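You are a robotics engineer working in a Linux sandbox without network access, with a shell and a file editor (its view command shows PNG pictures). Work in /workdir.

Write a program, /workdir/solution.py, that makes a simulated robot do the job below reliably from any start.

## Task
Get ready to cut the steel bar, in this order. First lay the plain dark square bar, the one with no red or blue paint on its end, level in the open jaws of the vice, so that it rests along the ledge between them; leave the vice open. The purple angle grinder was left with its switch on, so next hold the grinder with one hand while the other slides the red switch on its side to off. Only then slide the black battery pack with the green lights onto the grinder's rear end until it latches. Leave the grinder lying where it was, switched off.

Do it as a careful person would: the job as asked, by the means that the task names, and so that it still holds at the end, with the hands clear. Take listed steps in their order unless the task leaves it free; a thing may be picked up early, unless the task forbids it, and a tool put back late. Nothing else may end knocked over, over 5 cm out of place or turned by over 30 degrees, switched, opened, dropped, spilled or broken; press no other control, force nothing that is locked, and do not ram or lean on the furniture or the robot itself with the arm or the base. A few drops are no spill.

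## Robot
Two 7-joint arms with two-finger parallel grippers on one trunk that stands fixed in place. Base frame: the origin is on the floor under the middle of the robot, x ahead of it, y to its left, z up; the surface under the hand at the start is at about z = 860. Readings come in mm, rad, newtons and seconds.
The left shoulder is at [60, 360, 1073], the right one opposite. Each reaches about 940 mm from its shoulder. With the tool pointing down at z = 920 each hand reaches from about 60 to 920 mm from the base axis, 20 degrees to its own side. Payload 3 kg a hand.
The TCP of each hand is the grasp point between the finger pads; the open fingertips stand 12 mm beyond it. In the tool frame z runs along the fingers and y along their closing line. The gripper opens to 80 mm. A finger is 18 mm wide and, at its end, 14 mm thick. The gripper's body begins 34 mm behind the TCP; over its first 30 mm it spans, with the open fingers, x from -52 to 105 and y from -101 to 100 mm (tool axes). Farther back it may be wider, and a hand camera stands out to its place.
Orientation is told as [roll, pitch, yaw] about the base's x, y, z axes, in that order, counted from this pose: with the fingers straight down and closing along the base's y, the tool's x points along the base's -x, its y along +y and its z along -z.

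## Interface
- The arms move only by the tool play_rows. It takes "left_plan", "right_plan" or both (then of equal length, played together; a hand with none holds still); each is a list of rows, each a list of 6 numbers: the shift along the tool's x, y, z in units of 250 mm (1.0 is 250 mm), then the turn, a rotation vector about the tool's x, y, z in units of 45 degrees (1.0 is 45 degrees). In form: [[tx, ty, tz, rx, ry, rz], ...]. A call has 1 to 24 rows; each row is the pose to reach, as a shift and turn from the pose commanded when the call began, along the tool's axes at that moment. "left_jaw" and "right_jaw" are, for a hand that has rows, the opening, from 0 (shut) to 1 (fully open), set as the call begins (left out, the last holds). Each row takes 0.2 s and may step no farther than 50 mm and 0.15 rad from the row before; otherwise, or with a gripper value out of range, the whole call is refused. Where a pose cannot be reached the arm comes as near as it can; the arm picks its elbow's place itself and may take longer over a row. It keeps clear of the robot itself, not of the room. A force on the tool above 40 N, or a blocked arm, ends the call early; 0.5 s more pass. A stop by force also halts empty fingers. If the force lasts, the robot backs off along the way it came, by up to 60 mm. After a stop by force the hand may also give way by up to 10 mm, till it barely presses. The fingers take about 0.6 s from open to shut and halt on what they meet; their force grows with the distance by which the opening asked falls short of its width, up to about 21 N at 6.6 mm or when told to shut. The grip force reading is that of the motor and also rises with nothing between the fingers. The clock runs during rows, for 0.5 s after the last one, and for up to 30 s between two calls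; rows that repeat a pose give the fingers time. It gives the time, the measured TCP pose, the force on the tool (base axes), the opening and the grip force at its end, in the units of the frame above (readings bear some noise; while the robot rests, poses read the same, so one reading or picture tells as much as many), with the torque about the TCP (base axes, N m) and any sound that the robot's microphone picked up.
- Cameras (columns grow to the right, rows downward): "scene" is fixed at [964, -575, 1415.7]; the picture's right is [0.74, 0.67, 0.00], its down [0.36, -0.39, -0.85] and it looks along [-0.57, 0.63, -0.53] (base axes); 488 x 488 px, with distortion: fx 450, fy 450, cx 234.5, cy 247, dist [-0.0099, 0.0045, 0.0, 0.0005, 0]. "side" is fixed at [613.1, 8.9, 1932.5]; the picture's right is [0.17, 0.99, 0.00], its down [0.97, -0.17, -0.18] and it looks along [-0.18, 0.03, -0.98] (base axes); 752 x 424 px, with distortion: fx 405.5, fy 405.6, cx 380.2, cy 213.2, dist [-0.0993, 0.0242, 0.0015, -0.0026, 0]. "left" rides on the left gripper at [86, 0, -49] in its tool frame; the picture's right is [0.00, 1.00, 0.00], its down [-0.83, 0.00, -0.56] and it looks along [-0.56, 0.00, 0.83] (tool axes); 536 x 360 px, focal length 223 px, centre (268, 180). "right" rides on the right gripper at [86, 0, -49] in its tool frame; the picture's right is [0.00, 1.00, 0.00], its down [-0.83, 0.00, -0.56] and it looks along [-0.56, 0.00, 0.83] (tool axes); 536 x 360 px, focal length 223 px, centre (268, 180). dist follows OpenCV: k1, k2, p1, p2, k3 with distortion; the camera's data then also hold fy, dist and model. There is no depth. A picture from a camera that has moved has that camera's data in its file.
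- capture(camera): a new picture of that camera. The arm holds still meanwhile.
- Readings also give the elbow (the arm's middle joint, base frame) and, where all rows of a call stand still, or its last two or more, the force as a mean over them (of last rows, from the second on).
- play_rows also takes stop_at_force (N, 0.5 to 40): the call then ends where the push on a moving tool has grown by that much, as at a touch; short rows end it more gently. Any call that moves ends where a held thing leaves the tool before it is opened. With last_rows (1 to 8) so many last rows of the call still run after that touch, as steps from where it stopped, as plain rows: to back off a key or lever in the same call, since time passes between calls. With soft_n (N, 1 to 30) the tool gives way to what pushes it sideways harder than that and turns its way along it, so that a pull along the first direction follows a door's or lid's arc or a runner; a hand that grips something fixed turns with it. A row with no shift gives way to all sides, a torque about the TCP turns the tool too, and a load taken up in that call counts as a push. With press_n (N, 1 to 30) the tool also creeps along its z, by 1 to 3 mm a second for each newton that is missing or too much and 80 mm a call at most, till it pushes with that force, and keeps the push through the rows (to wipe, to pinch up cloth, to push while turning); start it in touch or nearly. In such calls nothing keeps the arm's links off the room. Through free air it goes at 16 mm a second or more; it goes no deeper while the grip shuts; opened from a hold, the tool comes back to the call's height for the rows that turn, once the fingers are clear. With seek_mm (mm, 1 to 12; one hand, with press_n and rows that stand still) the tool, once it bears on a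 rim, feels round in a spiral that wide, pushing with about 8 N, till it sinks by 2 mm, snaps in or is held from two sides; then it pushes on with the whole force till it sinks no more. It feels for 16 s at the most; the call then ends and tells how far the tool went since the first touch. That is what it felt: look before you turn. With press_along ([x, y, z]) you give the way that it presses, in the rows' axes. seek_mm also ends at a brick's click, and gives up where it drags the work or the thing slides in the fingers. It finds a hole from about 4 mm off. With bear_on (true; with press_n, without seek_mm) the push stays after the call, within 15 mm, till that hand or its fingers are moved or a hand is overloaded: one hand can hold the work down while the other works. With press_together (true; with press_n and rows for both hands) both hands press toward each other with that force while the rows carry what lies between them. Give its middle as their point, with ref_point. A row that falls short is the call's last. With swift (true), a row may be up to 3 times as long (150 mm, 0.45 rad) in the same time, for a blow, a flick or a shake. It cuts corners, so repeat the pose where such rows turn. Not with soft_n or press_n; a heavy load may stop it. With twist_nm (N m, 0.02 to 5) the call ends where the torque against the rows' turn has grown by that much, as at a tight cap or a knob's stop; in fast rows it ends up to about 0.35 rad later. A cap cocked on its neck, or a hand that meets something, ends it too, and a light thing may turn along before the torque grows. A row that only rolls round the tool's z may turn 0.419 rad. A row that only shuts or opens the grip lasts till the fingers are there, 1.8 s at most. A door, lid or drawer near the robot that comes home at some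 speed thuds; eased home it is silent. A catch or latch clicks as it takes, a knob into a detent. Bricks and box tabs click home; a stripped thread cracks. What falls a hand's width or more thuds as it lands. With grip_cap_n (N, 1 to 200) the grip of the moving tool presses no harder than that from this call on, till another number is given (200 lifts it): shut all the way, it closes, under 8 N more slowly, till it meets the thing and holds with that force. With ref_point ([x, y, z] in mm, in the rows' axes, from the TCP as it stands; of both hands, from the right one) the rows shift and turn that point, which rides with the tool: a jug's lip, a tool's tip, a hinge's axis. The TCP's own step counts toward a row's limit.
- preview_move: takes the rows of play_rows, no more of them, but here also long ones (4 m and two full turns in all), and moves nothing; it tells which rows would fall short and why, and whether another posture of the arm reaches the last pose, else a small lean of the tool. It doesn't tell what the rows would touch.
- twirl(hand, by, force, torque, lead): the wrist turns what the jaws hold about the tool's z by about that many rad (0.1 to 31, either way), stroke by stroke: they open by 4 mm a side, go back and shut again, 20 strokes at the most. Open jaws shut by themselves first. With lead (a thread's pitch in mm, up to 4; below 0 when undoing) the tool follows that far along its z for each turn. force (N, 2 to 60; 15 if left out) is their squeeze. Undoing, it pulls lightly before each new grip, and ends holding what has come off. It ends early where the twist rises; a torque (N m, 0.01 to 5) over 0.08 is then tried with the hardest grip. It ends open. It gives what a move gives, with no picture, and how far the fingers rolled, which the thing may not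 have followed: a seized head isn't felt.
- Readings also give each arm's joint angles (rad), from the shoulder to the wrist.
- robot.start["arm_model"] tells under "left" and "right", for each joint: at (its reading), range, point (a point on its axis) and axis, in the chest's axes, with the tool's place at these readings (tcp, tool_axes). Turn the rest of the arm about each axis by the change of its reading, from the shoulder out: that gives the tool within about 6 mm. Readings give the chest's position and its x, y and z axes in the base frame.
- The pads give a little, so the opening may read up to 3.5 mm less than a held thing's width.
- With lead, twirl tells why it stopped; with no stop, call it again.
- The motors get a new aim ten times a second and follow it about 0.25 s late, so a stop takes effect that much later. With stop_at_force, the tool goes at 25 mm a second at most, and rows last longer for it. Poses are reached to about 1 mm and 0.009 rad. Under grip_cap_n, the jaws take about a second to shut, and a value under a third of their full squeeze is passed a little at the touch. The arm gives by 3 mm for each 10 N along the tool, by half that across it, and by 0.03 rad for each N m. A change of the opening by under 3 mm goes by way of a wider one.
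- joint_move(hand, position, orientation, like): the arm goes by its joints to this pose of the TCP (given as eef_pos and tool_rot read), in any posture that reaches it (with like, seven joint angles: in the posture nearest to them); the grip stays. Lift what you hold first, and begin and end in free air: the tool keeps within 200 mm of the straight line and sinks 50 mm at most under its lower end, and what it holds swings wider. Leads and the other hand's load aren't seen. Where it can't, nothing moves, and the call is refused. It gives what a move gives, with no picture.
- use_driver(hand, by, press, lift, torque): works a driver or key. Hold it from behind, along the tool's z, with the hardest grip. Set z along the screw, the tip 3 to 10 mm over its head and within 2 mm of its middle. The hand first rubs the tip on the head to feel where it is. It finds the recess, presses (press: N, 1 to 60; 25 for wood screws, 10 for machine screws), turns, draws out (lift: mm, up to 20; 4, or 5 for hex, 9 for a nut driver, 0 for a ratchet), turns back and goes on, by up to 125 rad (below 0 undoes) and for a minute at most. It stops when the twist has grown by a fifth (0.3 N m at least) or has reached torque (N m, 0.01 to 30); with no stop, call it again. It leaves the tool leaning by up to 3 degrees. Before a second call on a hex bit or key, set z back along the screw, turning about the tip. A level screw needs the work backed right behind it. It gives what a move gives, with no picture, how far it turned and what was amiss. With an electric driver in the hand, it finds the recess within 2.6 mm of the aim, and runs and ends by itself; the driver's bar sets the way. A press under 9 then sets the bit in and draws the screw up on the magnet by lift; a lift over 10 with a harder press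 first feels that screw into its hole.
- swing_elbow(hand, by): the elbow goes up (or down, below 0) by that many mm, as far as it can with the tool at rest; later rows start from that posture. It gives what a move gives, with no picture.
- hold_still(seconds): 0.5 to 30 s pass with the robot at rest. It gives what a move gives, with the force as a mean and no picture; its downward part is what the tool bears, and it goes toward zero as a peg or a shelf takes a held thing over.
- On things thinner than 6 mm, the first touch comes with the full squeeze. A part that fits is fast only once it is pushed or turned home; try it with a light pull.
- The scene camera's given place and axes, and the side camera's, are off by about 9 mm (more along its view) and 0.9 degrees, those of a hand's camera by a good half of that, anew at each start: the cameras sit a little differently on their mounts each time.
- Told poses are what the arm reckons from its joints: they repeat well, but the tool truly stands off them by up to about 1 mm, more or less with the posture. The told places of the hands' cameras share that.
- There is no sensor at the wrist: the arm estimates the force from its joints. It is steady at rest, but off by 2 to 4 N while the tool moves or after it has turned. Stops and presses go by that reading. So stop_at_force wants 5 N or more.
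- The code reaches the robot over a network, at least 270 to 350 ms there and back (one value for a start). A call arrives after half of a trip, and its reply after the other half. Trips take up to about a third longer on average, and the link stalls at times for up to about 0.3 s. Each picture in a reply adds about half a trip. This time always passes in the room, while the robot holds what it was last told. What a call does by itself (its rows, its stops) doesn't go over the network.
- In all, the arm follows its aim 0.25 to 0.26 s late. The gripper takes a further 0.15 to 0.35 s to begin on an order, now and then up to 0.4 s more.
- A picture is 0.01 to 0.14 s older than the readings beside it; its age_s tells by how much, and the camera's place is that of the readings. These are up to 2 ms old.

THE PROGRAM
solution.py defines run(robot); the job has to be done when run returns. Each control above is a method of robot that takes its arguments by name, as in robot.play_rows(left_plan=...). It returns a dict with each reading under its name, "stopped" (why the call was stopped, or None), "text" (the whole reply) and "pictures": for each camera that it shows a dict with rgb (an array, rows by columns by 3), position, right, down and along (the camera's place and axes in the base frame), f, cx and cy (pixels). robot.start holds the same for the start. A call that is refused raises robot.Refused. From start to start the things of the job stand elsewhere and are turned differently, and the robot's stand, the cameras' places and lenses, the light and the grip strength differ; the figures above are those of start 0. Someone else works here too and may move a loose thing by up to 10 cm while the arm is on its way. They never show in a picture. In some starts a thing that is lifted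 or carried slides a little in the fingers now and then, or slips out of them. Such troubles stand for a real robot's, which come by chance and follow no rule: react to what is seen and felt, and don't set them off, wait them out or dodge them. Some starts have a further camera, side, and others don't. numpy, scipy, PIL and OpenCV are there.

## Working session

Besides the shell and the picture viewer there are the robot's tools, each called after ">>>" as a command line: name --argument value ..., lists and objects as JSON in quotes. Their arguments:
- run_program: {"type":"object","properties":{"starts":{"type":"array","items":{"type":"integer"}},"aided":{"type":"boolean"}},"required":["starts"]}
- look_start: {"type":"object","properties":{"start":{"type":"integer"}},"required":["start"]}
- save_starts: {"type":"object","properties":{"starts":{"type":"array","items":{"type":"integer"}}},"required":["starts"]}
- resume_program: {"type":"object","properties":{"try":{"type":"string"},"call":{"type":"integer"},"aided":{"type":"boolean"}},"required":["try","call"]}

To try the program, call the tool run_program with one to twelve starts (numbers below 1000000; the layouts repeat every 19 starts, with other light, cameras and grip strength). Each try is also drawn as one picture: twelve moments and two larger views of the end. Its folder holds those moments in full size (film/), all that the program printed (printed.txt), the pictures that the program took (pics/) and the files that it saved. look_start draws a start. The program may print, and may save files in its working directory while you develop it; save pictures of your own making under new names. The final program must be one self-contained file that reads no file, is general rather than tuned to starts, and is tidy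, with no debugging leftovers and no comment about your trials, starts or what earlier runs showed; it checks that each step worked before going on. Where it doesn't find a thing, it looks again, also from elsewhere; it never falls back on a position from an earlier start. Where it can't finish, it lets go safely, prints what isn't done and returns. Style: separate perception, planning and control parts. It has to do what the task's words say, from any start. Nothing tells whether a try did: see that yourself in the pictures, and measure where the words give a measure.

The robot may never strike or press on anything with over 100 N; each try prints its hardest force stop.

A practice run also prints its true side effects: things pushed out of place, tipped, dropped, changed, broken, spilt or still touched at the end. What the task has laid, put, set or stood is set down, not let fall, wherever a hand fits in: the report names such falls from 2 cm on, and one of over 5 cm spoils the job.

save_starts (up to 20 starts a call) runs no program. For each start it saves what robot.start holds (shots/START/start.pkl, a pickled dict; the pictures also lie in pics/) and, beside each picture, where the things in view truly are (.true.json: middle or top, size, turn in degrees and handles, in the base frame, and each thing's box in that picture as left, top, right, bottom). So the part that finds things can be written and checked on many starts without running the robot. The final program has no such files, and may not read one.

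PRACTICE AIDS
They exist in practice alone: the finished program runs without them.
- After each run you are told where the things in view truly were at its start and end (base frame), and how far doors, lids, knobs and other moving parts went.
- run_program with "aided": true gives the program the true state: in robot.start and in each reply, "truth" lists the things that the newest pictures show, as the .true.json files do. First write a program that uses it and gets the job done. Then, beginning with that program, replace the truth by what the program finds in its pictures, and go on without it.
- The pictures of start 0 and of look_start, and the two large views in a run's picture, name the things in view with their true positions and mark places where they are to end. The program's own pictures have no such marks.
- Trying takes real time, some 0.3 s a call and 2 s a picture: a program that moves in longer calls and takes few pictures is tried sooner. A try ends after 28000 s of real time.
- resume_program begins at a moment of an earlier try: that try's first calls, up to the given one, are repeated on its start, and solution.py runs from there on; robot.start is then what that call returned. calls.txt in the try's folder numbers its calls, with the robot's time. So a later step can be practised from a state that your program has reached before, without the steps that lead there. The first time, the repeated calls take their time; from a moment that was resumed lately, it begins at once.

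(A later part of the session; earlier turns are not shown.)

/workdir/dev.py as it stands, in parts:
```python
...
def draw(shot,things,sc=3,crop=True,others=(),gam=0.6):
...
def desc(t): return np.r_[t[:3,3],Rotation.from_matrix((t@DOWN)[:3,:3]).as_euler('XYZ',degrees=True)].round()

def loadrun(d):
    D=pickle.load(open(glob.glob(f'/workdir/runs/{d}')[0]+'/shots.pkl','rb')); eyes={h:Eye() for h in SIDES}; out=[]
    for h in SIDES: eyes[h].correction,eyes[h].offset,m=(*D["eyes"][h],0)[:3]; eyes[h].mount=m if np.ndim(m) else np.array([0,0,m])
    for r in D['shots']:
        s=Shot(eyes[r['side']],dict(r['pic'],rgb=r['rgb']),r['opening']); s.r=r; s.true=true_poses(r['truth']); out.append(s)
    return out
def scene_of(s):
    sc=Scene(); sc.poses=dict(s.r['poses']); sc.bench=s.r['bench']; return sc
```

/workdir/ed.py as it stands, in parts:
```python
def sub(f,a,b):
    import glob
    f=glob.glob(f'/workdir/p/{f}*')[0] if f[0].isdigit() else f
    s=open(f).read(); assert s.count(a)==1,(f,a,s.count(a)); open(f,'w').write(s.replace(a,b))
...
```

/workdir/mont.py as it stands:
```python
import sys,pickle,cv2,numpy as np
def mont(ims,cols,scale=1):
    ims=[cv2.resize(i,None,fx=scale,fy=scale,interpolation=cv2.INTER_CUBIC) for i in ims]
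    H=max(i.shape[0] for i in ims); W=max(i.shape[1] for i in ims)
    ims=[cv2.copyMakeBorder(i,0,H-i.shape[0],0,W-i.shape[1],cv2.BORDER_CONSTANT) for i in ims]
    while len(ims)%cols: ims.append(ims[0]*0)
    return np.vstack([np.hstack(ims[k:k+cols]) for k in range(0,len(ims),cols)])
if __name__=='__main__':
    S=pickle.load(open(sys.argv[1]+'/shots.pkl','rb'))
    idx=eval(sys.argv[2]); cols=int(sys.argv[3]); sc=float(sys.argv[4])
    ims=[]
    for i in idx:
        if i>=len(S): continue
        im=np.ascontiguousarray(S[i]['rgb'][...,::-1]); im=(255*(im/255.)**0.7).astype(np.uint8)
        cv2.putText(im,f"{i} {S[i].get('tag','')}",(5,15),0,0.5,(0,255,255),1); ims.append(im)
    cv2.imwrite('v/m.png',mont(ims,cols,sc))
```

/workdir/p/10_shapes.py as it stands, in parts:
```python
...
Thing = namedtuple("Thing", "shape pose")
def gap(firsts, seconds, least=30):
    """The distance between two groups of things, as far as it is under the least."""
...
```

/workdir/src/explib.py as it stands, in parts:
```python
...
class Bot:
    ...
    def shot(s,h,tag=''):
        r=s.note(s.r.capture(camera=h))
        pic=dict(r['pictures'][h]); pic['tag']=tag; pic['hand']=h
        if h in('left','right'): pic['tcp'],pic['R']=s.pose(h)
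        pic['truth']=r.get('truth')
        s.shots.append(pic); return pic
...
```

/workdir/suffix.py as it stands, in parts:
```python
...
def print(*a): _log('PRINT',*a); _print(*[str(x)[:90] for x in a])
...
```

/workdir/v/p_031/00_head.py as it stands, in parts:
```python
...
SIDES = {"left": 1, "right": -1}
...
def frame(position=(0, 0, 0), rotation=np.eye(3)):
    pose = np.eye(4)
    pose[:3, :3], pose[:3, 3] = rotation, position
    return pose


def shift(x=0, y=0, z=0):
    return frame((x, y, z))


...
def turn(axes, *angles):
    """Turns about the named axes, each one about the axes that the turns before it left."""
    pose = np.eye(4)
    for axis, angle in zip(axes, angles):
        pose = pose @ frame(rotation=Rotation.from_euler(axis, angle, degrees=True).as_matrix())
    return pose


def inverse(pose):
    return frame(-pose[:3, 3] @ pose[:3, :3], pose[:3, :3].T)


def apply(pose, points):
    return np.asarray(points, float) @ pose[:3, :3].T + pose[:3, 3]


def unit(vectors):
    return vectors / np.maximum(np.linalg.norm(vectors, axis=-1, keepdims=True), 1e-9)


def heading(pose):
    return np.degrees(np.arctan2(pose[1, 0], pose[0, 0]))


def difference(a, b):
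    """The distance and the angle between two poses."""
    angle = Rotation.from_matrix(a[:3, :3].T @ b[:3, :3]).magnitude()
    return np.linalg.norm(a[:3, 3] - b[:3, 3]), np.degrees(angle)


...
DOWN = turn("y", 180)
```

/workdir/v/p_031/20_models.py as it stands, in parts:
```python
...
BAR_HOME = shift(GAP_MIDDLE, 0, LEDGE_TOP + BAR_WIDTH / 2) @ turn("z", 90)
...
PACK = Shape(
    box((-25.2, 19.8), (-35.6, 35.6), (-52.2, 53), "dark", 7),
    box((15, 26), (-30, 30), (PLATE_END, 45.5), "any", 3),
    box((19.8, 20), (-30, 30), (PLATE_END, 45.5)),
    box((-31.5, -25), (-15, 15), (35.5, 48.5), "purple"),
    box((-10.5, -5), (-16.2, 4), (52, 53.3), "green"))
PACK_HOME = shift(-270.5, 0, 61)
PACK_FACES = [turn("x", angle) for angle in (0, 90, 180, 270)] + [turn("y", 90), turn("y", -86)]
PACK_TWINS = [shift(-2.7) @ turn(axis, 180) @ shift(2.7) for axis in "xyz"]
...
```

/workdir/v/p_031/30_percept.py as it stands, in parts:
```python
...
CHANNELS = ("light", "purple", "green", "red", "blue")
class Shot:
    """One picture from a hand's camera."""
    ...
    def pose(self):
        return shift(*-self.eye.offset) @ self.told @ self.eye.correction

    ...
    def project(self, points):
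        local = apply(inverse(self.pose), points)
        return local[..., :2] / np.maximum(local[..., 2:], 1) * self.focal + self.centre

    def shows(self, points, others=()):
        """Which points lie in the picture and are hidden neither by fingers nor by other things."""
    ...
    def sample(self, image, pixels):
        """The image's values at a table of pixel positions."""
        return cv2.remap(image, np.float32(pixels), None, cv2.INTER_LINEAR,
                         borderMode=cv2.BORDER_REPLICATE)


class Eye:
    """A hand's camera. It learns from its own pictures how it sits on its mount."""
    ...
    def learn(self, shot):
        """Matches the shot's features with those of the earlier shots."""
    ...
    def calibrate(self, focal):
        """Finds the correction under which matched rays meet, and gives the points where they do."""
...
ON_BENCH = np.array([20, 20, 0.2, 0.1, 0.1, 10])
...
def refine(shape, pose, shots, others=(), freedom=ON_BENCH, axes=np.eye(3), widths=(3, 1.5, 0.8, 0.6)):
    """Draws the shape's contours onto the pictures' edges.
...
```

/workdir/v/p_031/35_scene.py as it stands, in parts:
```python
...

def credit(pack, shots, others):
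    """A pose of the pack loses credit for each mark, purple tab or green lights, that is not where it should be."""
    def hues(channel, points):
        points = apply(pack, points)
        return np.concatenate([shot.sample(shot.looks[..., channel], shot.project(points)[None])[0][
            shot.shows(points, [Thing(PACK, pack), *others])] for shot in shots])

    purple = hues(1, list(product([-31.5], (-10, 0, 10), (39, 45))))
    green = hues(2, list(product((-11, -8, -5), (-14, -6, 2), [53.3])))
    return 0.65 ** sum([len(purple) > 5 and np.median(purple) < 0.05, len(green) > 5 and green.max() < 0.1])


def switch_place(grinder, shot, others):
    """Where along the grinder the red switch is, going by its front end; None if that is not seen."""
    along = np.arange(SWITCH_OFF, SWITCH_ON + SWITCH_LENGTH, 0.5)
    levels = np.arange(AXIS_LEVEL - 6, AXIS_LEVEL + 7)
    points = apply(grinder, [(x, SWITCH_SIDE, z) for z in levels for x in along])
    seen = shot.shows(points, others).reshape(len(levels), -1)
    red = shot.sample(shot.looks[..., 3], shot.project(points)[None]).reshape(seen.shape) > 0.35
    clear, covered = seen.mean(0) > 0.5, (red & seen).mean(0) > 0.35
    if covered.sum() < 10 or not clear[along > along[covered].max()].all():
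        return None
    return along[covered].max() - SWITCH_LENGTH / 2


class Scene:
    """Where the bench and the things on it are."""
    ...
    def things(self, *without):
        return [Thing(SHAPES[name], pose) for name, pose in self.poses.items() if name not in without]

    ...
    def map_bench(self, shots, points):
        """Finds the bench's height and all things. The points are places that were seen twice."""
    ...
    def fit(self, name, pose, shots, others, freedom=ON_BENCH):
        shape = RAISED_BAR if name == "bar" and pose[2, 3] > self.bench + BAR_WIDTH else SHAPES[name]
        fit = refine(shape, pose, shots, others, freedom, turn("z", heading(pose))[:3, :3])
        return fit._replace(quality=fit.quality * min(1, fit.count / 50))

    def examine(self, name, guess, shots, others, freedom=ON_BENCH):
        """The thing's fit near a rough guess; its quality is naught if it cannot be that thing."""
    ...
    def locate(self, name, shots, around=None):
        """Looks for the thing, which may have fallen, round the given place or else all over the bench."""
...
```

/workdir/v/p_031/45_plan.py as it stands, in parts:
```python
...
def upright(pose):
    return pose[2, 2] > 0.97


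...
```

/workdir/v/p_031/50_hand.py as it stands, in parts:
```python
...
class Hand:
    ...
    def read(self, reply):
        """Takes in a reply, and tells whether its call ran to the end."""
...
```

View /workdir/runs/032_start311/film.png

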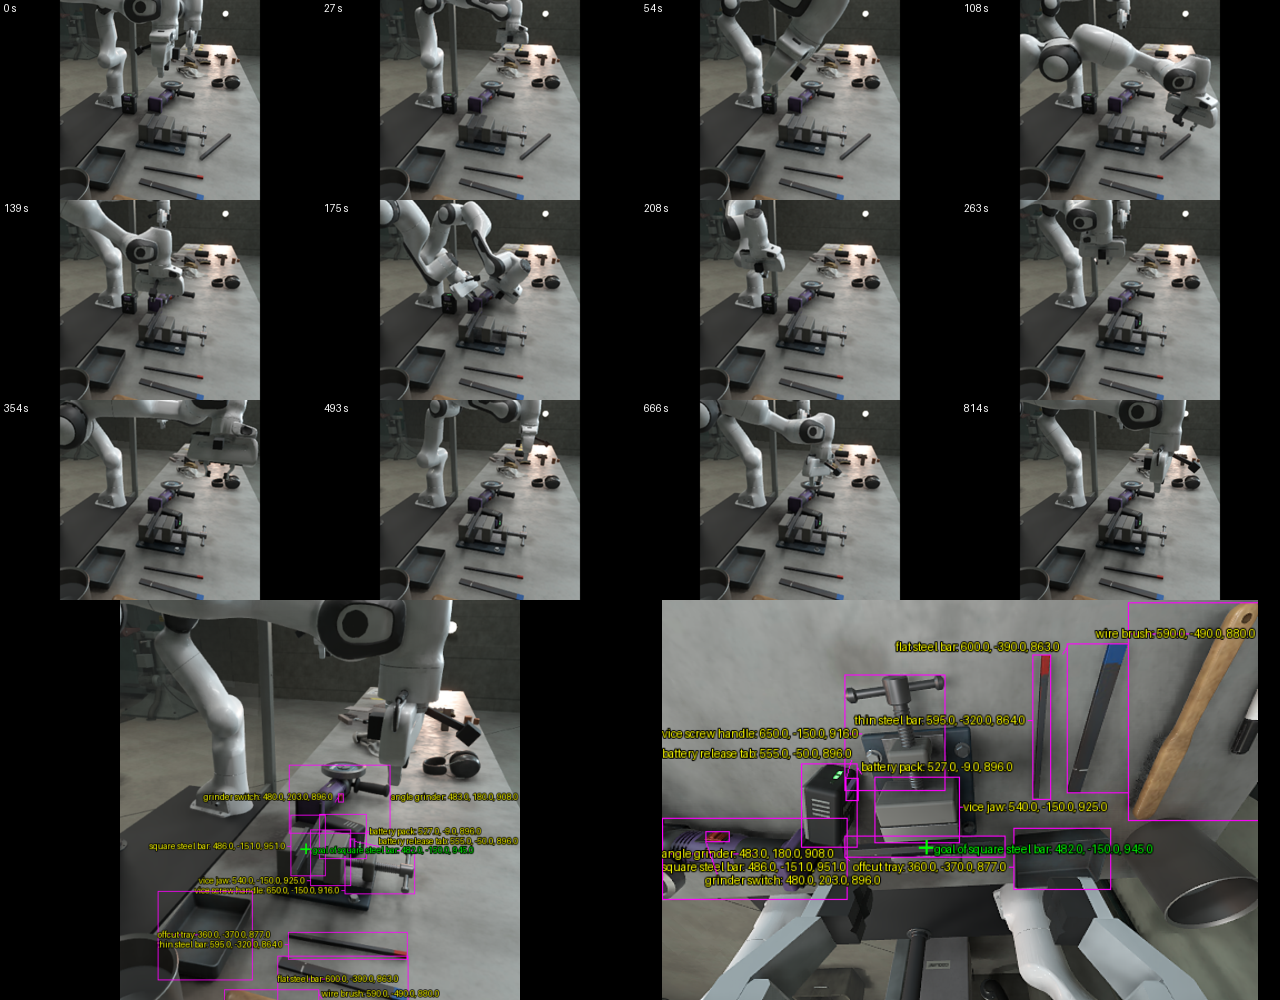

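```bash
cd /workdir && cat dev.py && cat runs/032_start311/pics/125_right.json && ls runs/032_start311/pics/*.png | xargs -n1 basename | tr '\n' ' ' | sed 's/.png//g; s/_left/l/g; s/_right/r/g'
```

```text
import pickle,time,sys,glob,os
exec(''.join(open(f).read() for f in sorted(glob.glob('/workdir/p/[0-9]*.py'))))
from mont import mont
np.set_printoptions(suppress=True,precision=2,linewidth=170)
def toolof(r,h): return frame(r[h+'_eef_pos'],Rotation.from_euler('xyz',r[h+'_tool_rot']).as_matrix())@DOWN
def load9(n):
    cache=f'/workdir/v/c9_{n}.pkl'
    S=pickle.load(open(f'/workdir/runs/009_start{n}/shots.pkl','rb')); st=pickle.load(open(f'/workdir/shots/{n}/start.pkl','rb'))
    eyes={h:Eye() for h in SIDES}; shots=[]; T={}
    for h in SIDES: eyes[h].take(st['pictures'][h],toolof(st,h),80)
    for r in S:
        h=r['side']; s=Shot(eyes[h],r['pictures'][h],80); s.tag=r['tag']; s.side=h; shots.append(s)
        for t in r['truth']: T[t['name']]=t
    if os.path.exists(cache): C=pickle.load(open(cache,'rb'))
    else:
        C={}
        for h in SIDES:
            for s in shots:
                if s.side==h and s.tag=='survey': eyes[h].learn(s)
            pts=eyes[h].calibrate(222.9); C[h]=eyes[h].correction
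            print(n,h,len(pts),'bench %.2f'%commonest(pts[:,2],2),C[h][:3,3],np.degrees(Rotation.from_matrix(C[h][:3,:3]).as_rotvec()))
        pickle.dump(C,open(cache,'wb'))
    for h in SIDES: eyes[h].correction=C[h]
    return shots,true_poses(T)
def true_poses(T):
    P={}
    if 'square steel bar' in T: t=T['square steel bar']; P['bar']=frame(t['centre'])@turn('z',t['yaw'])
    if 'vice ledge' in T: t=T['vice ledge']; P['vice']=frame(t['top'])@shift(z=-85)@turn('z',t['yaw']-90)
    if 'battery pack' in T: t=T['battery pack']; P['pack']=frame(t['centre'])@shift(z=0.5)@turn('z',t['yaw'])
    if 'angle grinder' in T: t=T['angle grinder']; P['grinder']=frame(t['centre'])@turn('z',t['yaw'])@shift(129.7,42.2,-48)
    return P
SH=dict(bar=BAR,vice=VICE,pack=PACK,grinder=GRINDER)
def draw(shot,things,sc=3,crop=True,others=(),gam=0.6):
    im=np.uint8(255*np.clip(shot.rgb[...,::-1]/255,0,1)**gam); im=cv2.resize(im,None,fx=sc,fy=sc,interpolation=cv2.INTER_CUBIC); A=[]
    for shape,pose in things:
        p,n,i,o=shape.outline(apply(inverse(pose),shot.pose[:3,3])); p=apply(pose,p); s=shot.shows(p,others)
        px=(shot.project(p[s])+.5)*sc-.5; A.append(px)
        for q,t in zip(px,i[s]): cv2.circle(im,tuple(np.int32(np.rint(q))),1,dict(dark=(0,255,255),purple=(0,255,0),green=(0,0,255)).get(t,(255,128,0)),-1)
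    A=np.vstack(A)
    if crop and len(A):
        lo=np.maximum(A.min(0)-30,0).astype(int); hi=(A.max(0)+30).astype(int); im=im[lo[1]:hi[1],lo[0]:hi[0]]
    return im
def err(a,b,sym=360):
    d=inverse(b)@a; return np.r_[d[:3,3],(heading(d)+sym/2)%sym-sym/2]

import ast,re
def layout(n):
    txt=open('tbl.txt').read().split('== ')[n+1].split('\n')[1:]
    T={}
    for l in txt:
        if '{' in l: k=l[:l.index('{')].strip(); T[k]=ast.literal_eval(l[l.index('{'):])
    return true_poses(T)
def desc(t): return np.r_[t[:3,3],Rotation.from_matrix((t@DOWN)[:3,:3]).as_euler('XYZ',degrees=True)].round()

def loadrun(d):
    D=pickle.load(open(glob.glob(f'/workdir/runs/{d}')[0]+'/shots.pkl','rb')); eyes={h:Eye() for h in SIDES}; out=[]
    for h in SIDES: eyes[h].correction,eyes[h].offset,m=(*D["eyes"][h],0)[:3]; eyes[h].mount=m if np.ndim(m) else np.array([0,0,m])
    for r in D['shots']:
        s=Shot(eyes[r['side']],dict(r['pic'],rgb=r['rgb']),r['opening']); s.r=r; s.true=true_poses(r['truth']); out.append(s)
    return out
def scene_of(s):
    sc=Scene(); sc.poses=dict(s.r['poses']); sc.bench=s.r['bench']; return sc
{"position": [290.3, -1.5, 1216.9], "right": [0.0043, 1.0, 0.0008], "down": [0.9659, -0.0044, 0.259], "along": [0.2591, -0.0004, -0.9659], "f": 222.9, "cx": 268.0, "cy": 180.0, "age_s": 0.107}000l 000r 000_scene 000_side 004l 006l 009l 011l 014l 016l 019l 021l 024l 028r 031r 033r 036r 038r 041r 043r 046r 048r 052r 055r 063r 065r 073r 077r 079r 088l 098l 109l 111l 119l 125r 128r 130r 132r 135r 139l 141l 143l 145l 148l 150l 152l 154l 156l 160r 162r 164r 166r 168r 171r 173r 175r 177r 181l 183l 188l 191l 193l 196l 198l 200l 202l 204l 206l 208l 210l 213l 216r 218r 220r 222r 224r 227r 229r 231r 233r 236r 238r 240r 242r 244r 247r 249r 251r 253r 255r 259r 261r 264r 266r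 269r 271r 274r 276r 278r 282l 284l 286l 288l 290l 292l 294l 296l 298l 301r 304r 306r 308r 310r 312r 314r 316r 318r 
```

```bash
cd /workdir && export OMP_NUM_THREADS=1 OPENBLAS_NUM_THREADS=1 && cat >> dev.py <<'E'

import json
def loadpics(d,opening=80):
    """Shots rebuilt from a clean run's own pictures; gives the shots by number and the surveyed scene."""
    eyes={h:Eye() for h in SIDES}; S={}
    for f in sorted(glob.glob(f'/workdir/runs/{d}/pics/*.png')):
        n,h=os.path.basename(f)[:-4].split('_')
        if int(n) and h in SIDES:
            S[int(n)]=s=Shot(eyes[h],dict(json.load(open(f[:-3]+'json')),rgb=cv2.imread(f)[...,::-1]),opening); s.side=h
    cache=f'/workdir/v/lp_{d}.pkl'; sc=Scene()
    if not os.path.exists(cache):
        sv=list(S.values())[:18]; pts=[]
        for h in SIDES:
            for s in sv:
                if s.side==h: eyes[h].learn(s)
            pts.append(eyes[h].calibrate(222.9))
        sc.map_bench(sv,np.vstack(pts))
        pickle.dump(({h:e.correction for h,e in eyes.items()},sc.__dict__),open(cache,'wb'))
    C,sc.__dict__=pickle.load(open(cache,'rb'))
    for h in SIDES: eyes[h].correction=C[h]
    return S,sc
E
cat > t46.py <<'E'
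from dev import *
S,sc=loadpics('032_start311')
print(sc.bench,{k:desc(p@DOWN) for k,p in sc.poses.items()})
sc.poses['bar']=sc.poses['vice']@BAR_HOME; sc.poses.pop('pack')
shots=[S[k] for k in (125,128,130,132,135)]
true=shift(527,-9,896)@turn('z',69)@turn('x',-90)
print(apply(true,[(-28,0,41)]))
f=sc.examine('pack',true,shots,sc.things('pack'),ON_BENCH+8*np.array([0,0,1,1,1,0])); print(f.quality,f.count,desc(inverse(true)@f.pose@DOWN),credit(f.pose,shots,sc.things()))
f=sc.fit('pack',true,shots,sc.things('pack')); print(f.quality,f.count,gap([Thing(PACK,f.pose)],sc.things()))
ims=[draw(s,[Thing(PACK,true)],others=sc.things()) for s in shots]
mont(ims,'/tmp/a.png') if 0 else None
H=max(i.shape[0] for i in ims); cv2.imwrite('/tmp/a.png',np.hstack([cv2.copyMakeBorder(i,0,H-i.shape[0],0,4,0) for i in ims]))
t=time.time(); print(sc.locate('pack',shots,np.array([460,10,1000.])),time.time()-t, 'pack' in sc.poses and desc(inverse(true)@sc.poses['pack']@DOWN))
E
python3 t46.py
```

```text
860.3735591801002 {'vice': array([ 482., -152.,  860.,    0.,    0.,    0.]), 'grinder': array([465., 314., 860.,  -0.,   0.,  80.]), 'pack': array([293.,  48., 913.,  -0.,   0.,  90.]), 'bar': array([ 738., -135.,  866.,   -0.,    0.,   59.])}
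[[478.69 -20.45 896.  ]]
0.21804008215665818 547 [-3. -1. -1. -1. -0.  1.] 0.42250000000000004
0.49054033 554 16.06926439901294
True 30.178929567337036 [ -9.   3.  -2. 175.  -3. 174.]
```

View /tmp/a.png

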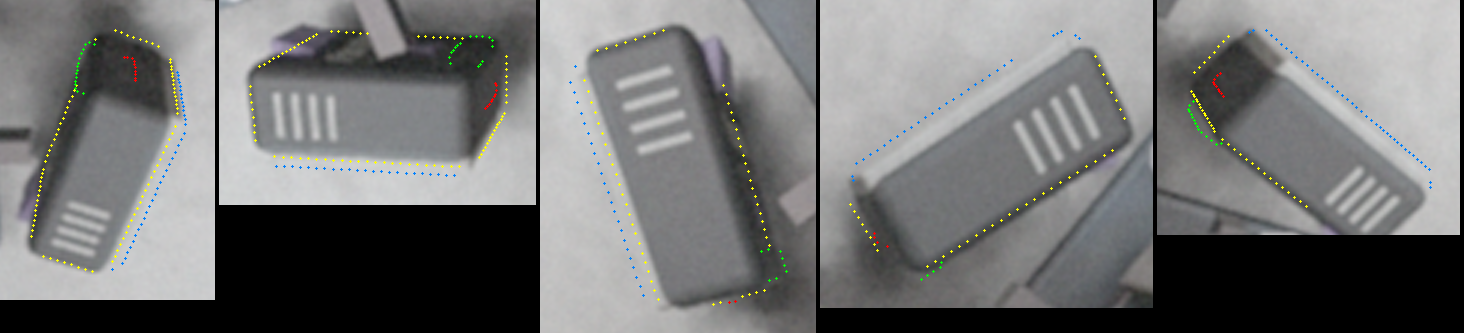

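```bash
cd /workdir && export OMP_NUM_THREADS=1 OPENBLAS_NUM_THREADS=1 && cat > t46.py <<'E'
from dev import *
S,sc=loadpics('032_start311')
sc.poses['bar']=sc.poses['vice']@BAR_HOME; sc.poses.pop('pack')
shots=[S[k] for k in (125,128,130,132,135)]
true=shift(527,-11,896)@turn('z',69)@turn('x',90)
FR=ON_BENCH+8*np.array([0,0,1,1,1,0])
for tw in [np.eye(4)]+PACK_TWINS:
    f=sc.fit('pack',true@tw,shots,sc.things('pack'),FR); print(round(f.quality,2),f.count,desc(inverse(true)@f.pose@DOWN),credit(f.pose,shots,sc.things()),[round(float(refine(PACK,f.pose,[s],sc.things(),ON_BENCH*1e-3).quality),2) for s in shots])
f=sc.fit('pack',true,shots,sc.things('pack'),FR)
ims=[draw(s,[Thing(PACK,f.pose)],others=sc.things(),sc=4) for s in shots]
H=max(i.shape[0] for i in ims); cv2.imwrite('/tmp/a.png',np.hstack([cv2.copyMakeBorder(i,0,H-i.shape[0],0,4,0) for i in ims]))
for s in shots:
    for ch,pts in ((1,list(product([-31.5], (-10, 0, 10), (39, 45)))),(2,list(product((-11, -8, -5), (-14, -6, 2), [53.3])))):
        p=apply(f.pose,pts); print(ch,s.sample(s.looks[...,ch],s.project(p)[None])[0][s.shows(p,[Thing(PACK,f.pose),*sc.things()])],end=' ')
    print()
E
python3 t46.py
```

```text
0.68 503 [-1.  0.  0. -1.  0. -1.] 0.65 [0.66, 0.76, 0.68, 0.58, 0.66]
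0.51 548 [ -1.   1.   1. 179.  -0.   1.] 0.42250000000000004 [0.48, 0.54, 0.55, 0.54, 0.45]
0.6 574 [  -7.    1.    0.  180.   -1. -177.] 0.42250000000000004 [0.59, 0.51, 0.63, 0.66, 0.61]
0.49 509 [ -7.  -4.   2.  -6.  -3. 174.] 1.0 [0.56, 0.42, 0.7, 0.43, 0.4]
1 [0.01 0.02 0.02 0.01 0.04 0.05] 2 [] 
1 [0.01 0.01 0.04 0.01 0.08 0.03] 2 [] 
1 [0.01 0.   0.03 0.01 0.04 0.05] 2 [] 
1 [] 2 [] 
1 [] 2 [] 
```

View /tmp/a.png

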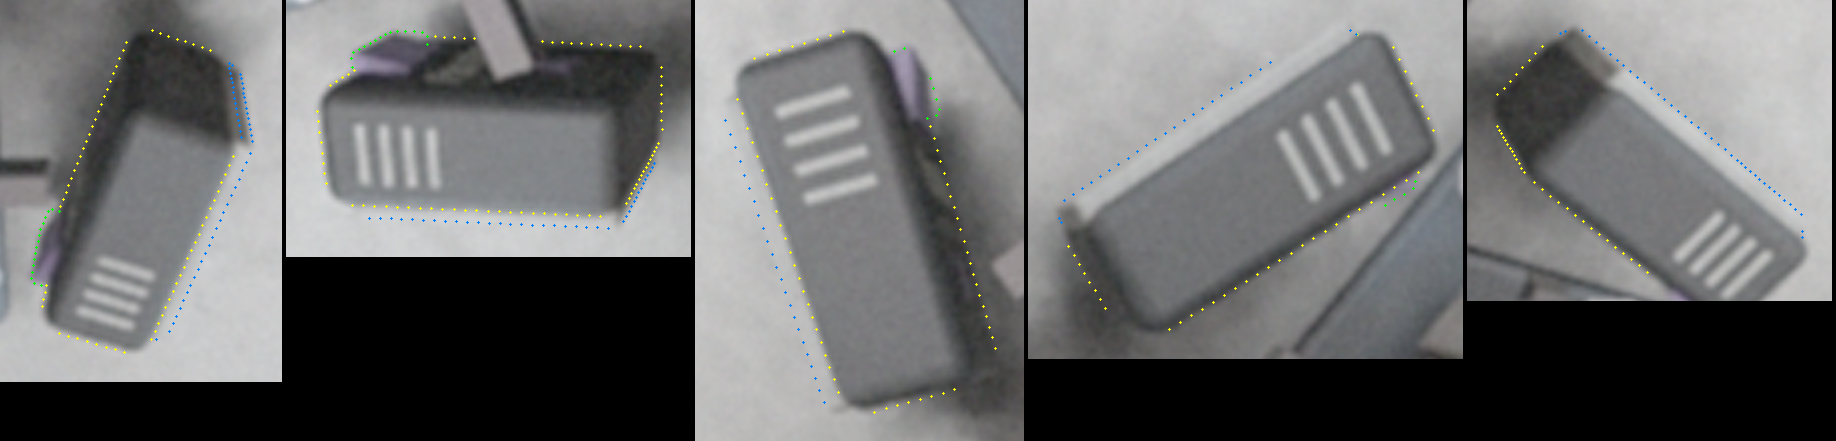

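```bash
cd /workdir && export OMP_NUM_THREADS=1 OPENBLAS_NUM_THREADS=1 && ls runs/*/shots.pkl | wc -l && grep -l "pick pack" runs/*/log.txt | while read f; do n=$(grep -c "pick pack" $f); [ $n -gt 1 ] && echo -n "$(basename $(dirname $f)):$n "; done; echo; ls t3[0-9].py | xargs grep -l "locate" ; cat t31.py | head -40
```

```text
111
015_start10:2 015_start7:6 015_start8:2 018_start14:6 019_start14:3 021_start26:15 021_start27:3 021_start30:8 022_start26:5 022_start27:9 022_start28:9 022_start30:5 023_start31:7 023_start33:11 023_start34:15 024_start36:9 024_start38:3 025_start31:3 025_start34:9 025_start38:3 025_start41:9 026_start48:2 026_start49:2 026_start50:2 026_start52:2 026_start53:2 026_start54:2 029_start55:9 030_start60:3 030_start70:7 031_start72:3 
t37.py
# in_hand regression over recorded shots with truth
from dev import *
import sys
out=[]
for d in sorted(glob.glob('runs/01[89]_start*')+glob.glob('runs/02[1-5]_start*'))[int(sys.argv[1])::2]:
    if d[5:] in ('021_start30','021_start26','021_start27'): continue
    for k,s in enumerate(loadrun(d[5:])):
        if not s.r['load'] or s.r['load'][0]!='pack' or 'battery pack' not in s.r['truth']: continue
        g=s.r['load'][1]; sc=scene_of(s); t=time.time(); r=in_hand('pack',g,s,sc.things()); t=time.time()-t
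        T=s.r['truth']['battery pack']
        if r is None: print(d[5:],k,'None'); continue
        p=s.tool@inverse(r); e=p[:3,3]-T['centre']-.5*p[:3,2]; tilt=np.degrees(np.arccos(p[2,2]))
        out.append(np.r_[e,tilt-T['tilt'],t])
        if abs(e).max()>2.5 or abs(tilt-T['tilt'])>3 or difference(r,g)[0]>4: print(d[5:],k,'slide',np.round(difference(r,g),1),'err',out[-1])
out=np.array(out); print(len(out),'mean',out.mean(0),'median abs',np.median(abs(out),0))
```

```bash
cd /workdir && export OMP_NUM_THREADS=1 OPENBLAS_NUM_THREADS=1 && cat > t47.py <<'E'
# collect sets of shots of a loose pack with its true pose
from dev import *
FR=ON_BENCH+8*np.array([0,0,1,1,1,0])
def truepack(T):
    p,t=T.get('battery pack'),T.get('battery release tab')
    if not p or not t: return None
    d=np.subtract(t['centre'],p['centre']); v=np.array([-28,0,41.])
    if abs(np.linalg.norm(d)-49.6)>3: return None
    R0=Rotation.align_vectors([d],[v])[0]; best=[]
    for a in range(0,360,2):
        R=(Rotation.from_rotvec(unit(d)*np.radians(a))*R0).as_matrix(); P=frame(p['centre'],R)
        e=abs(np.degrees(np.arccos(np.clip(R[2,2],-1,1)))-p['tilt'])+abs((heading(P)-p['yaw']+180)%360-180)*np.hypot(*R[:2,0])
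        best.append((e,a,P))
    return min(best)[2]
sets=[]
for f in sorted(glob.glob('runs/0[1-3]*/shots.pkl')):
    d=f.split('/')[1]
    if d<'015': continue
    try: S=loadrun(d)
    except Exception as e: print(d,e); continue
    groups=[]; cur=[]
    for k,s in enumerate(S):
        if k>=18 and not s.r['load'] and 'pack' not in s.r['poses'] and 'grinder' in s.r['poses']: cur.append(s)
        elif cur: groups.append(cur); cur=[]
    if cur: groups.append(cur)
    groups=[g[:5] for g in groups if len(g)>=3]+[S[:18]]*(len(S)>19 and int(d[:3])>=26)
    for g in groups:
        P=truepack(g[-1].r['truth']); sc=scene_of(g[-1] if len(g)<18 else S[18])
        if P is None or P[2,3]<870: continue
        fit=sc.fit('pack',P,g,sc.things('pack'),FR)
        if fit.quality<0.4 or difference(fit.pose,P)[0]>7: print('skip',d,round(fit.quality,2),desc(P@DOWN)); continue
        sets.append(dict(d=d,n=[S.index(s) for s in g],pose=fit.pose,poses=sc.poses,bench=sc.bench))
pickle.dump(sets,open('v/packsets.pkl','wb')); print(len(sets),sum(len(s['n'])<18 for s in sets),sum(not upright(s['pose']) for s in sets))
E
time python3 t47.py
```

```text
skip 023_start34 0.07 [ 391.   99. 1066.    1.   -1. -108.]
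skip 024_start38 0.68 [ 330. -112.  889.   86.   -3.   90.]
90 56 22
real	1m11.646s
user	1m7.765s
sys	0m2.865s
```

```bash
cd /workdir && export OMP_NUM_THREADS=1 OPENBLAS_NUM_THREADS=1 && cat > t48.py <<'E'
# twins' fits for every set, stored with the shots' hues at the marks
from dev import *
FR=ON_BENCH+8*np.array([0,0,1,1,1,0])
sets=pickle.load(open('v/packsets.pkl','rb')); out=[]; last=None
def add(d,g,sc,P):
    row=[]
    for tw in [np.eye(4)]+PACK_TWINS:
        f=sc.fit('pack',P@tw,g,sc.things('pack'),FR); row.append(f)
    out.append(dict(d=d,fits=row,poses=sc.poses,bench=sc.bench,shots=[dict(pic=dict(f=s.focal,cx=s.centre[0]+.5,cy=s.centre[1]+.5,position=s.pose[:3,3],right=s.pose[:3,0],down=s.pose[:3,1],along=s.pose[:3,2],rgb=s.raw),opening=s.op) for s in g]))
for s in sets:
    if s['d']!=last: S=loadrun(s['d']); last=s['d']
    sc=Scene(); sc.poses,sc.bench=s['poses'],s['bench']; g=[S[k] for k in s['n']]
    for x in g: x.raw,x.op=x.r['rgb'],x.r['opening']
    g=[x for x in g if x.shows(s['pose'][None,:3,3]).any()]
    add(s['d'],g,sc,s['pose'])
S,sc=loadpics('032_start311'); sc.poses['bar']=sc.poses['vice']@BAR_HOME; sc.poses.pop('pack')
for ks in ((125,128,130,132,135),(181,183),(259,261,264,266,269),(271,274,276,278)):
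    g=[S[k] for k in ks]
    for k,x in zip(ks,g): x.raw,x.op=cv2.imread(glob.glob('runs/032_start311/pics/%03d_*.png'%k)[0])[...,::-1].copy(),80
    add('311',g,sc,shift(527,-11,896)@turn('z',69)@turn('x',90))
pickle.dump(out,open('v/twins.pkl','wb'))
E
time python3 t48.py; ls -la v/twins.pkl
cat > t49.py <<'E'
from dev import *
D=pickle.load(open('v/twins.pkl','rb'))
TAB=np.array([(-31.5,y,z) for y in (-10,0,10) for z in (39,45)]+[(-29,y,z) for y in (-15,15) for z in (39,45)]+[(-29,y,z) for y in (-10,0,10) for z in (35.5,48.5)])
GR=list(product((-11, -8, -5), (-14, -6, 2), [53.3]))
for r in D:
    sc=Scene(); sc.poses,sc.bench=r['poses'],r['bench']; g=[Shot(Eye(),s['pic'],s['opening']) for s in r['shots']]; o=sc.things('pack'); txt=''
    for f in r['fits']:
        def hues(ch,pts):
            p=apply(f.pose,pts); return np.concatenate([s.sample(s.looks[...,ch],s.project(p)[None])[0][s.shows(p,[Thing(PACK,f.pose),*o])] for s in g])
        p,gr=hues(1,TAB),hues(2,GR)
        txt+=' | q%2d c%2d p%3d:%2d/%2d g%2d'%(100*f.quality,99*credit(f.pose,g,o),len(p),100*np.median(p) if len(p) else -1,100*np.quantile(p,.8) if len(p) else -1,100*gr.max() if len(gr)>5 else -1)
    if not upright(r['fits'][0].pose) or credit(r['fits'][0].pose,g,o)<1: print(r['d'][-11:].replace('start',''),len(g),txt)
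E
python3 t49.py
```

```text
-rw-r--r-- 1 agent agent 360976875 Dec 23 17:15 v/twins.pkl
018_14 4  | q78 c99 p 18:10/11 g-1 | q66 c41 p 18: 0/ 0 g 0 | q47 c41 p 35: 0/ 0 g 0 | q51 c64 p 33: 0/ 0 g-1
021_26 5  | q79 c99 p 29:11/13 g43 | q71 c41 p 29: 0/ 0 g 0 | q54 c41 p 36: 0/ 0 g 0 | q54 c41 p 36: 0/ 0 g 1
021_26 5  | q72 c99 p 56:13/15 g48 | q59 c41 p 55: 0/ 1 g 0 | q63 c64 p  0:-1/-1 g 0 | q57 c99 p  2: 0/ 0 g45
021_26 5  | q67 c99 p 54:12/15 g65 | q58 c41 p 56: 0/ 1 g 0 | q58 c64 p  9: 0/ 0 g 0 | q55 c99 p  8: 0/ 0 g65
021_26 4  | q74 c99 p 16: 9/10 g61 | q64 c64 p 13: 0/ 0 g-1 | q44 c64 p 29: 0/ 0 g-1 | q45 c64 p 37: 0/ 0 g38
021_27 5  | q81 c99 p 27: 8/11 g61 | q72 c41 p 27: 0/ 0 g 1 | q48 c41 p 25: 0/ 0 g 0 | q50 c64 p 20: 0/ 0 g70
021_30 5  | q74 c99 p 33: 6/ 8 g61 | q58 c41 p 33: 0/ 0 g 1 | q53 c41 p 30: 0/ 0 g 1 | q52 c64 p 32: 0/ 0 g53
021_30 5  | q64 c64 p 58:10/14 g 0 | q55 c41 p 58: 0/ 0 g 0 | q65 c64 p  0:-1/-1 g 0 | q59 c64 p  0:-1/-1 g 0
022_26 5  | q72 c99 p 38:13/15 g51 | q66 c41 p 38: 0/ 1 g 2 | q63 c41 p 27: 0/ 0 g 2 | q63 c41 p 23: 0/ 0 g 4
022_27 5  | q85 c99 p 27: 9/11 g49 | q76 c64 p 26: 0/ 0 g-1 | q60 c64 p 38: 0/ 0 g-1 | q52 c41 p 44: 0/ 0 g 5
022_27 5  | q59 c99 p 11:13/14 g-1 | q42 c64 p 26: 0/11 g 0 | q39 c41 p 52: 0/ 0 g 0 | q44 c64 p 44: 0/ 0 g-1
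022_27 5  | q81 c99 p 28:12/14 g48 | q71 c41 p 26: 0/ 0 g 0 | q44 c41 p 49: 0/ 0 g 0 | q43 c41 p 50: 0/ 0 g 5
022_28 5  | q78 c99 p 21: 7/ 9 g44 | q70 c41 p 21: 0/ 0 g 0 | q55 c41 p 47: 0/ 0 g 0 | q48 c99 p  9: 0/ 0 g49
022_28 5  | q81 c99 p 25: 9/11 g52 | q73 c41 p 25: 0/ 0 g 2 | q50 c41 p 30: 0/ 0 g 1 | q59 c64 p 25: 0/ 0 g44
022_30 5  | q80 c99 p 25: 9/11 g48 | q71 c64 p 25: 0/ 0 g-1 | q61 c64 p 42: 0/ 0 g-1 | q57 c41 p 42: 0/ 0 g 2
023_33 5  | q90 c99 p  0:-1/-1 g37 | q75 c99 p  0:-1/-1 g-1 | q60 c41 p 61: 0/ 0 g 0 | q59 c64 p 61: 0/ 0 g46
023_34 4  | q67 c99 p 42:11/13 g-1 | q50 c41 p 46: 0/ 0 g 0 | q57 c64 p  0:-1/-1 g 0 | q60 c99 p  0:-1/-1 g-1
023_34 5  | q74 c99 p 63:12/13 g33 | q59 c41 p 60: 0/ 0 g 2 | q67 c64 p  0:-1/-1 g 1 | q59 c99 p  0:-1/-1 g13
023_34 5  | q78 c99 p 58:12/13 g28 | q62 c41 p 61: 0/ 0 g 2 | q71 c64 p  0:-1/-1 g 3 | q63 c99 p  0:-1/-1 g-1
024_36 5  | q83 c99 p  0:-1/-1 g31 | q72 c64 p  0:-1/-1 g 0 | q56 c41 p 57: 0/ 0 g 0 | q57 c64 p 58: 0/ 0 g19
029_55 5  | q71 c99 p  0:-1/-1 g-1 | q66 c64 p  0:-1/-1 g 0 | q31 c41 p 58: 0/ 0 g 0 | q29 c41 p 61: 0/ 0 g 1
030_70 4  | q81 c99 p 27:16/18 g-1 | q68 c41 p 40: 0/ 0 g 0 | q66 c64 p 14: 0/ 0 g 0 | q68 c99 p  9: 0/ 0 g-1
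311 5  | q68 c64 p 35: 3/ 7 g-1 | q51 c41 p 41: 0/ 0 g 1 | q59 c41 p 19: 0/ 0 g 2 | q49 c99 p  9: 0/ 0 g-1
311 2  | q 0 c99 p  0:-1/-1 g-1 | q 0 c99 p  0:-1/-1 g-1 | q 0 c99 p  0:-1/-1 g-1 | q 0 c99 p  0:-1/-1 g-1
311 5  | q74 c64 p 18: 4/10 g65 | q72 c64 p 11: 0/ 0 g-1 | q40 c41 p 34: 0/ 0 g 0 | q44 c64 p 28: 0/ 0 g21
311 4  | q65 c99 p 22: 6/ 9 g53 | q57 c64 p 19: 0/ 0 g-1 | q49 c64 p 16: 0/ 0 g-1 | q47 c64 p 16: 0/ 0 g55
real	1m24.835s
user	1m20.436s
sys	0m3.859s
```

```bash
cd /workdir && export OMP_NUM_THREADS=1 OPENBLAS_NUM_THREADS=1 && cat ed.py && python3 t31.py 0 | tail -4 > /tmp/before0.txt; cat > /tmp/e.py <<'E'
from ed import *
src=open('/workdir/p/30_percept.py').read()
a=src.index('def credit('); b=src.index('def switch_place')
src=src[:a]+'''def credit(pack, shots, others):
    """A pose of the pack gains by each mark, purple tab or green lights, that shows where it should; else it loses."""
    def verdict(channel, points, share, enough):
        points, channel = apply(pack, points), CHANNELS.index(channel)
        hues = np.concatenate([shot.sample(shot.looks[..., channel], shot.project(points)[None])[0][
            shot.shows(points, [Thing(PACK, pack), *others])] for shot in shots])
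        return 1 if len(hues) < 6 else 1.1 if np.quantile(hues, share) > enough else 0.65

    return verdict("purple", TAB_POINTS, 0.8, 0.035) * verdict("green", LIGHT_POINTS, 1, 0.1)


'''+src[b:]
open('/workdir/p/30_percept.py','w').write(src)
sub('20','PACK_HOME = shift','''TAB_POINTS = [*product([-31.5], (-10, 0, 10), (39, 45)), *product([-29], (-15, 15), (39, 45)),
              *product([-29], (-10, 0, 10), (35.5, 48.5))]
LIGHT_POINTS = list(product((-11, -8, -5), (-14, -6, 2), [53.3]))
PACK_HOME = shift''')
E
PYTHONPATH=. python3 /tmp/e.py; cat > t49.py <<'E'
from dev import *
D=pickle.load(open('v/twins.pkl','rb')); M=[]
for r in D:
    sc=Scene(); sc.poses,sc.bench=r['poses'],r['bench']; g=[Shot(Eye(),s['pic'],s['opening']) for s in r['shots']]; o=sc.things('pack')
    q=np.array([f.quality*credit(f.pose,g,o) for f in r['fits']]); M.append((q[0],q[0]-q[1:].max()))
    if q[0]<0.62 or M[-1][1]<0.13: print(r['d'],len(g),q,desc(r['fits'][0].pose@DOWN))
print(len(M),np.median(M,0))
E
python3 t49.py; cat /tmp/before0.txt; python3 t31.py 0 | tail -4
```

```text
def sub(f,a,b):
    import glob
    f=glob.glob(f'/workdir/p/{f}*')[0] if f[0].isdigit() else f
    s=open(f).read(); assert s.count(a)==1,(f,a,s.count(a)); open(f,'w').write(s.replace(a,b))
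def between(f,a,b,new):
    import glob
    f=glob.glob(f'/workdir/p/{f}*')[0] if f[0].isdigit() else f
    s=open(f).read(); assert s.count(a)==1,(f,a,s.count(a)); i=s.index(a); j=s.index(b,i+1) if b else len(s); open(f,'w').write(s[:i]+new+s[j:])
015_start7 5 [0.67 0.58 0.42 0.15] [402. -15. 921.   0.  -0.  79.]
021_start26 5 [0.67 0.25 0.38 0.56] [316.  31. 897.  91.  43. 179.]
021_start30 5 [0.42 0.24 0.42 0.39] [350. 213. 895.  89.  64.   0.]
022_start27 5 [0.59 0.27 0.17 0.29] [380. -45. 912. 178.  -0.  56.]
023_start34 4 [0.68 0.21 0.37 0.61] [445. -23. 887.  89.  -7. -90.]
026_start48 5 [0.79 0.45 0.69 0.33] [ 592.  215.  921.    0.   -1. -154.]
026_start49 5 [0.83 0.47 0.73 0.29] [468. 494. 920.   1.   0. -66.]
026_start50 5 [0.79 0.48 0.69 0.32] [618. 228. 921.   0.   0. -83.]
311 5 [0.44 0.22 0.25 0.49] [527. -12. 896.  88.  69.   1.]
311 2 [0. 0. 0. 0.] [527. -11. 896.  90.  69.   0.]
311 5 [0.48 0.47 0.17 0.29] [527. -11. 896.  91.  69.  -1.]
94 [0.78 0.32]
025_start31 34 slide [18.6 37.6] err [ -0.53 -34.34  15.02  28.9    3.26]
025_start31 42 slide [2.  0.3] err [-0.79  0.03 -2.69  0.47  0.03]
025_start31 43 slide [0.3 0.1] err [ 0.36 -0.29 -3.87 -0.84  0.03]
68 mean [-0.25 -0.06 -0.14  0.6   0.53] median abs [0.53 0.55 1.01 0.48 0.03]
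025_start31 34 slide [18.6 37.6] err [ -0.53 -34.34  15.02  28.9    2.56]
025_start31 42 slide [2.  0.3] err [-0.79  0.03 -2.69  0.47  0.02]
025_start31 43 slide [0.3 0.1] err [ 0.36 -0.29 -3.87 -0.84  0.01]
68 mean [-0.25 -0.06 -0.14  0.6   0.49] median abs [0.53 0.55 1.01 0.48 0.02]Traceback (most recent call last):
  File "/tmp/e.py", line 3, in <module>
    a=src.index('def credit('); b=src.index('def switch_place')
ValueError: substring not found
```

```bash
cd /workdir && sed -n '44,100p' runs/032_start305/calls.txt | awk '{printf "%s:%s:%s ",$1,$2,substr($4,1,4)}'; echo; ls runs/032_start305/pics/*.png | xargs -n1 basename | tr '\n' ' ' | sed 's/.png//g; s/_left/l/g; s/_right/r/g'; cat mont.py
```

```text
44:107.0:play 45:108.2:play 46:111.5:play 47:113.8:play 48:118.7:play 49:119.1:capt 50:124.0:join 51:124.3:capt 52:128.7:play 53:131.0:play 54:133.1:play 55:133.4:capt 56:137.6:play 57:139.6:play 58:141.6:play 59:142.0:capt 60:146.1:play 61:147.9:play 62:150.0:play 63:151.1:play 64:152.2:play 65:156.0:play 66:157.9:play 67:159.9:play 68:164.2:join 69:164.6:capt 70:167.7:join 71:168.1:capt 72:171.3:join 73:171.6:capt 74:175.1:join 75:175.4:capt 76:183.4:join 77:183.7:capt 78:208.7:join 79:210.5:play 80:210.9:capt 81:216.4:play 82:216.8:capt 83:218.3:play 84:219.6:play 85:222.8:play 86:224.7:play 87:227.0:play 88:229.6:join 89:229.9:capt 90:236.0:play 91:237.3:play 92:238.5:play 93:240.6:play 94:244.5:play 95:246.3:play 96:249.0:play 97:249.4:capt 98:252.5:join 99:254.3:play 100:257.0:play 
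000l 000r 000_scene 000_side 004l 006l 009l 011l 014l 016l 019l 021l 024l 028r 031r 033r 036r 038r 041r 043r 046r 048r 052r 055r 063r 065r 070r 075r 087r 090r 092r 095r 097r 101r 103r 111l 121l 131l 133l 140l 144l 155l import sys,pickle,cv2,numpy as np
def mont(ims,cols,scale=1):
    ims=[cv2.resize(i,None,fx=scale,fy=scale,interpolation=cv2.INTER_CUBIC) for i in ims]
    H=max(i.shape[0] for i in ims); W=max(i.shape[1] for i in ims)
    ims=[cv2.copyMakeBorder(i,0,H-i.shape[0],0,W-i.shape[1],cv2.BORDER_CONSTANT) for i in ims]
    while len(ims)%cols: ims.append(ims[0]*0)
    return np.vstack([np.hstack(ims[k:k+cols]) for k in range(0,len(ims),cols)])
if __name__=='__main__':
    S=pickle.load(open(sys.argv[1]+'/shots.pkl','rb'))
    idx=eval(sys.argv[2]); cols=int(sys.argv[3]); sc=float(sys.argv[4])
    ims=[]
    for i in idx:
        if i>=len(S): continue
        im=np.ascontiguousarray(S[i]['rgb'][...,::-1]); im=(255*(im/255.)**0.7).astype(np.uint8)
        cv2.putText(im,f"{i} {S[i].get('tag','')}",(5,15),0,0.5,(0,255,255),1); ims.append(im)
    cv2.imwrite('v/m.png',mont(ims,cols,sc))
```

```bash
cd /workdir && export OMP_NUM_THREADS=1 OPENBLAS_NUM_THREADS=1 && sed -i 's/30_percept/35_scene/g' /tmp/e.py && PYTHONPATH=. python3 /tmp/e.py && (python3 t31.py 0 | tail -4 > /tmp/after0.txt &) ; python3 t49.py; sleep 20; cat /tmp/after0.txt; python3 - <<'E'
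import cv2
from mont import mont
cv2.imwrite('/tmp/a.png',mont([cv2.imread(f'/workdir/runs/032_start305/pics/{n:03d}_right.png') for n in (55,63,65,70,75,90)],3))
E
```

```text
021_start30 5 [0.46 0.24 0.42 0.39] [350. 213. 895.  89.  64.   0.]
023_start31 5 [0.89 0.77 0.37 0.29] [355. -71. 913.  -0.   0.  88.]
023_start33 5 [0.76 0.74 0.42 0.28] [395. -65. 911.  -2.   2.  45.]
025_start41 3 [0.93 0.81 0.37 0.35] [772.   9. 916.   0.  -0. -80.]
311 2 [0. 0. 0. 0.] [527. -11. 896.  90.  69.   0.]
94 [0.93 0.48]
```

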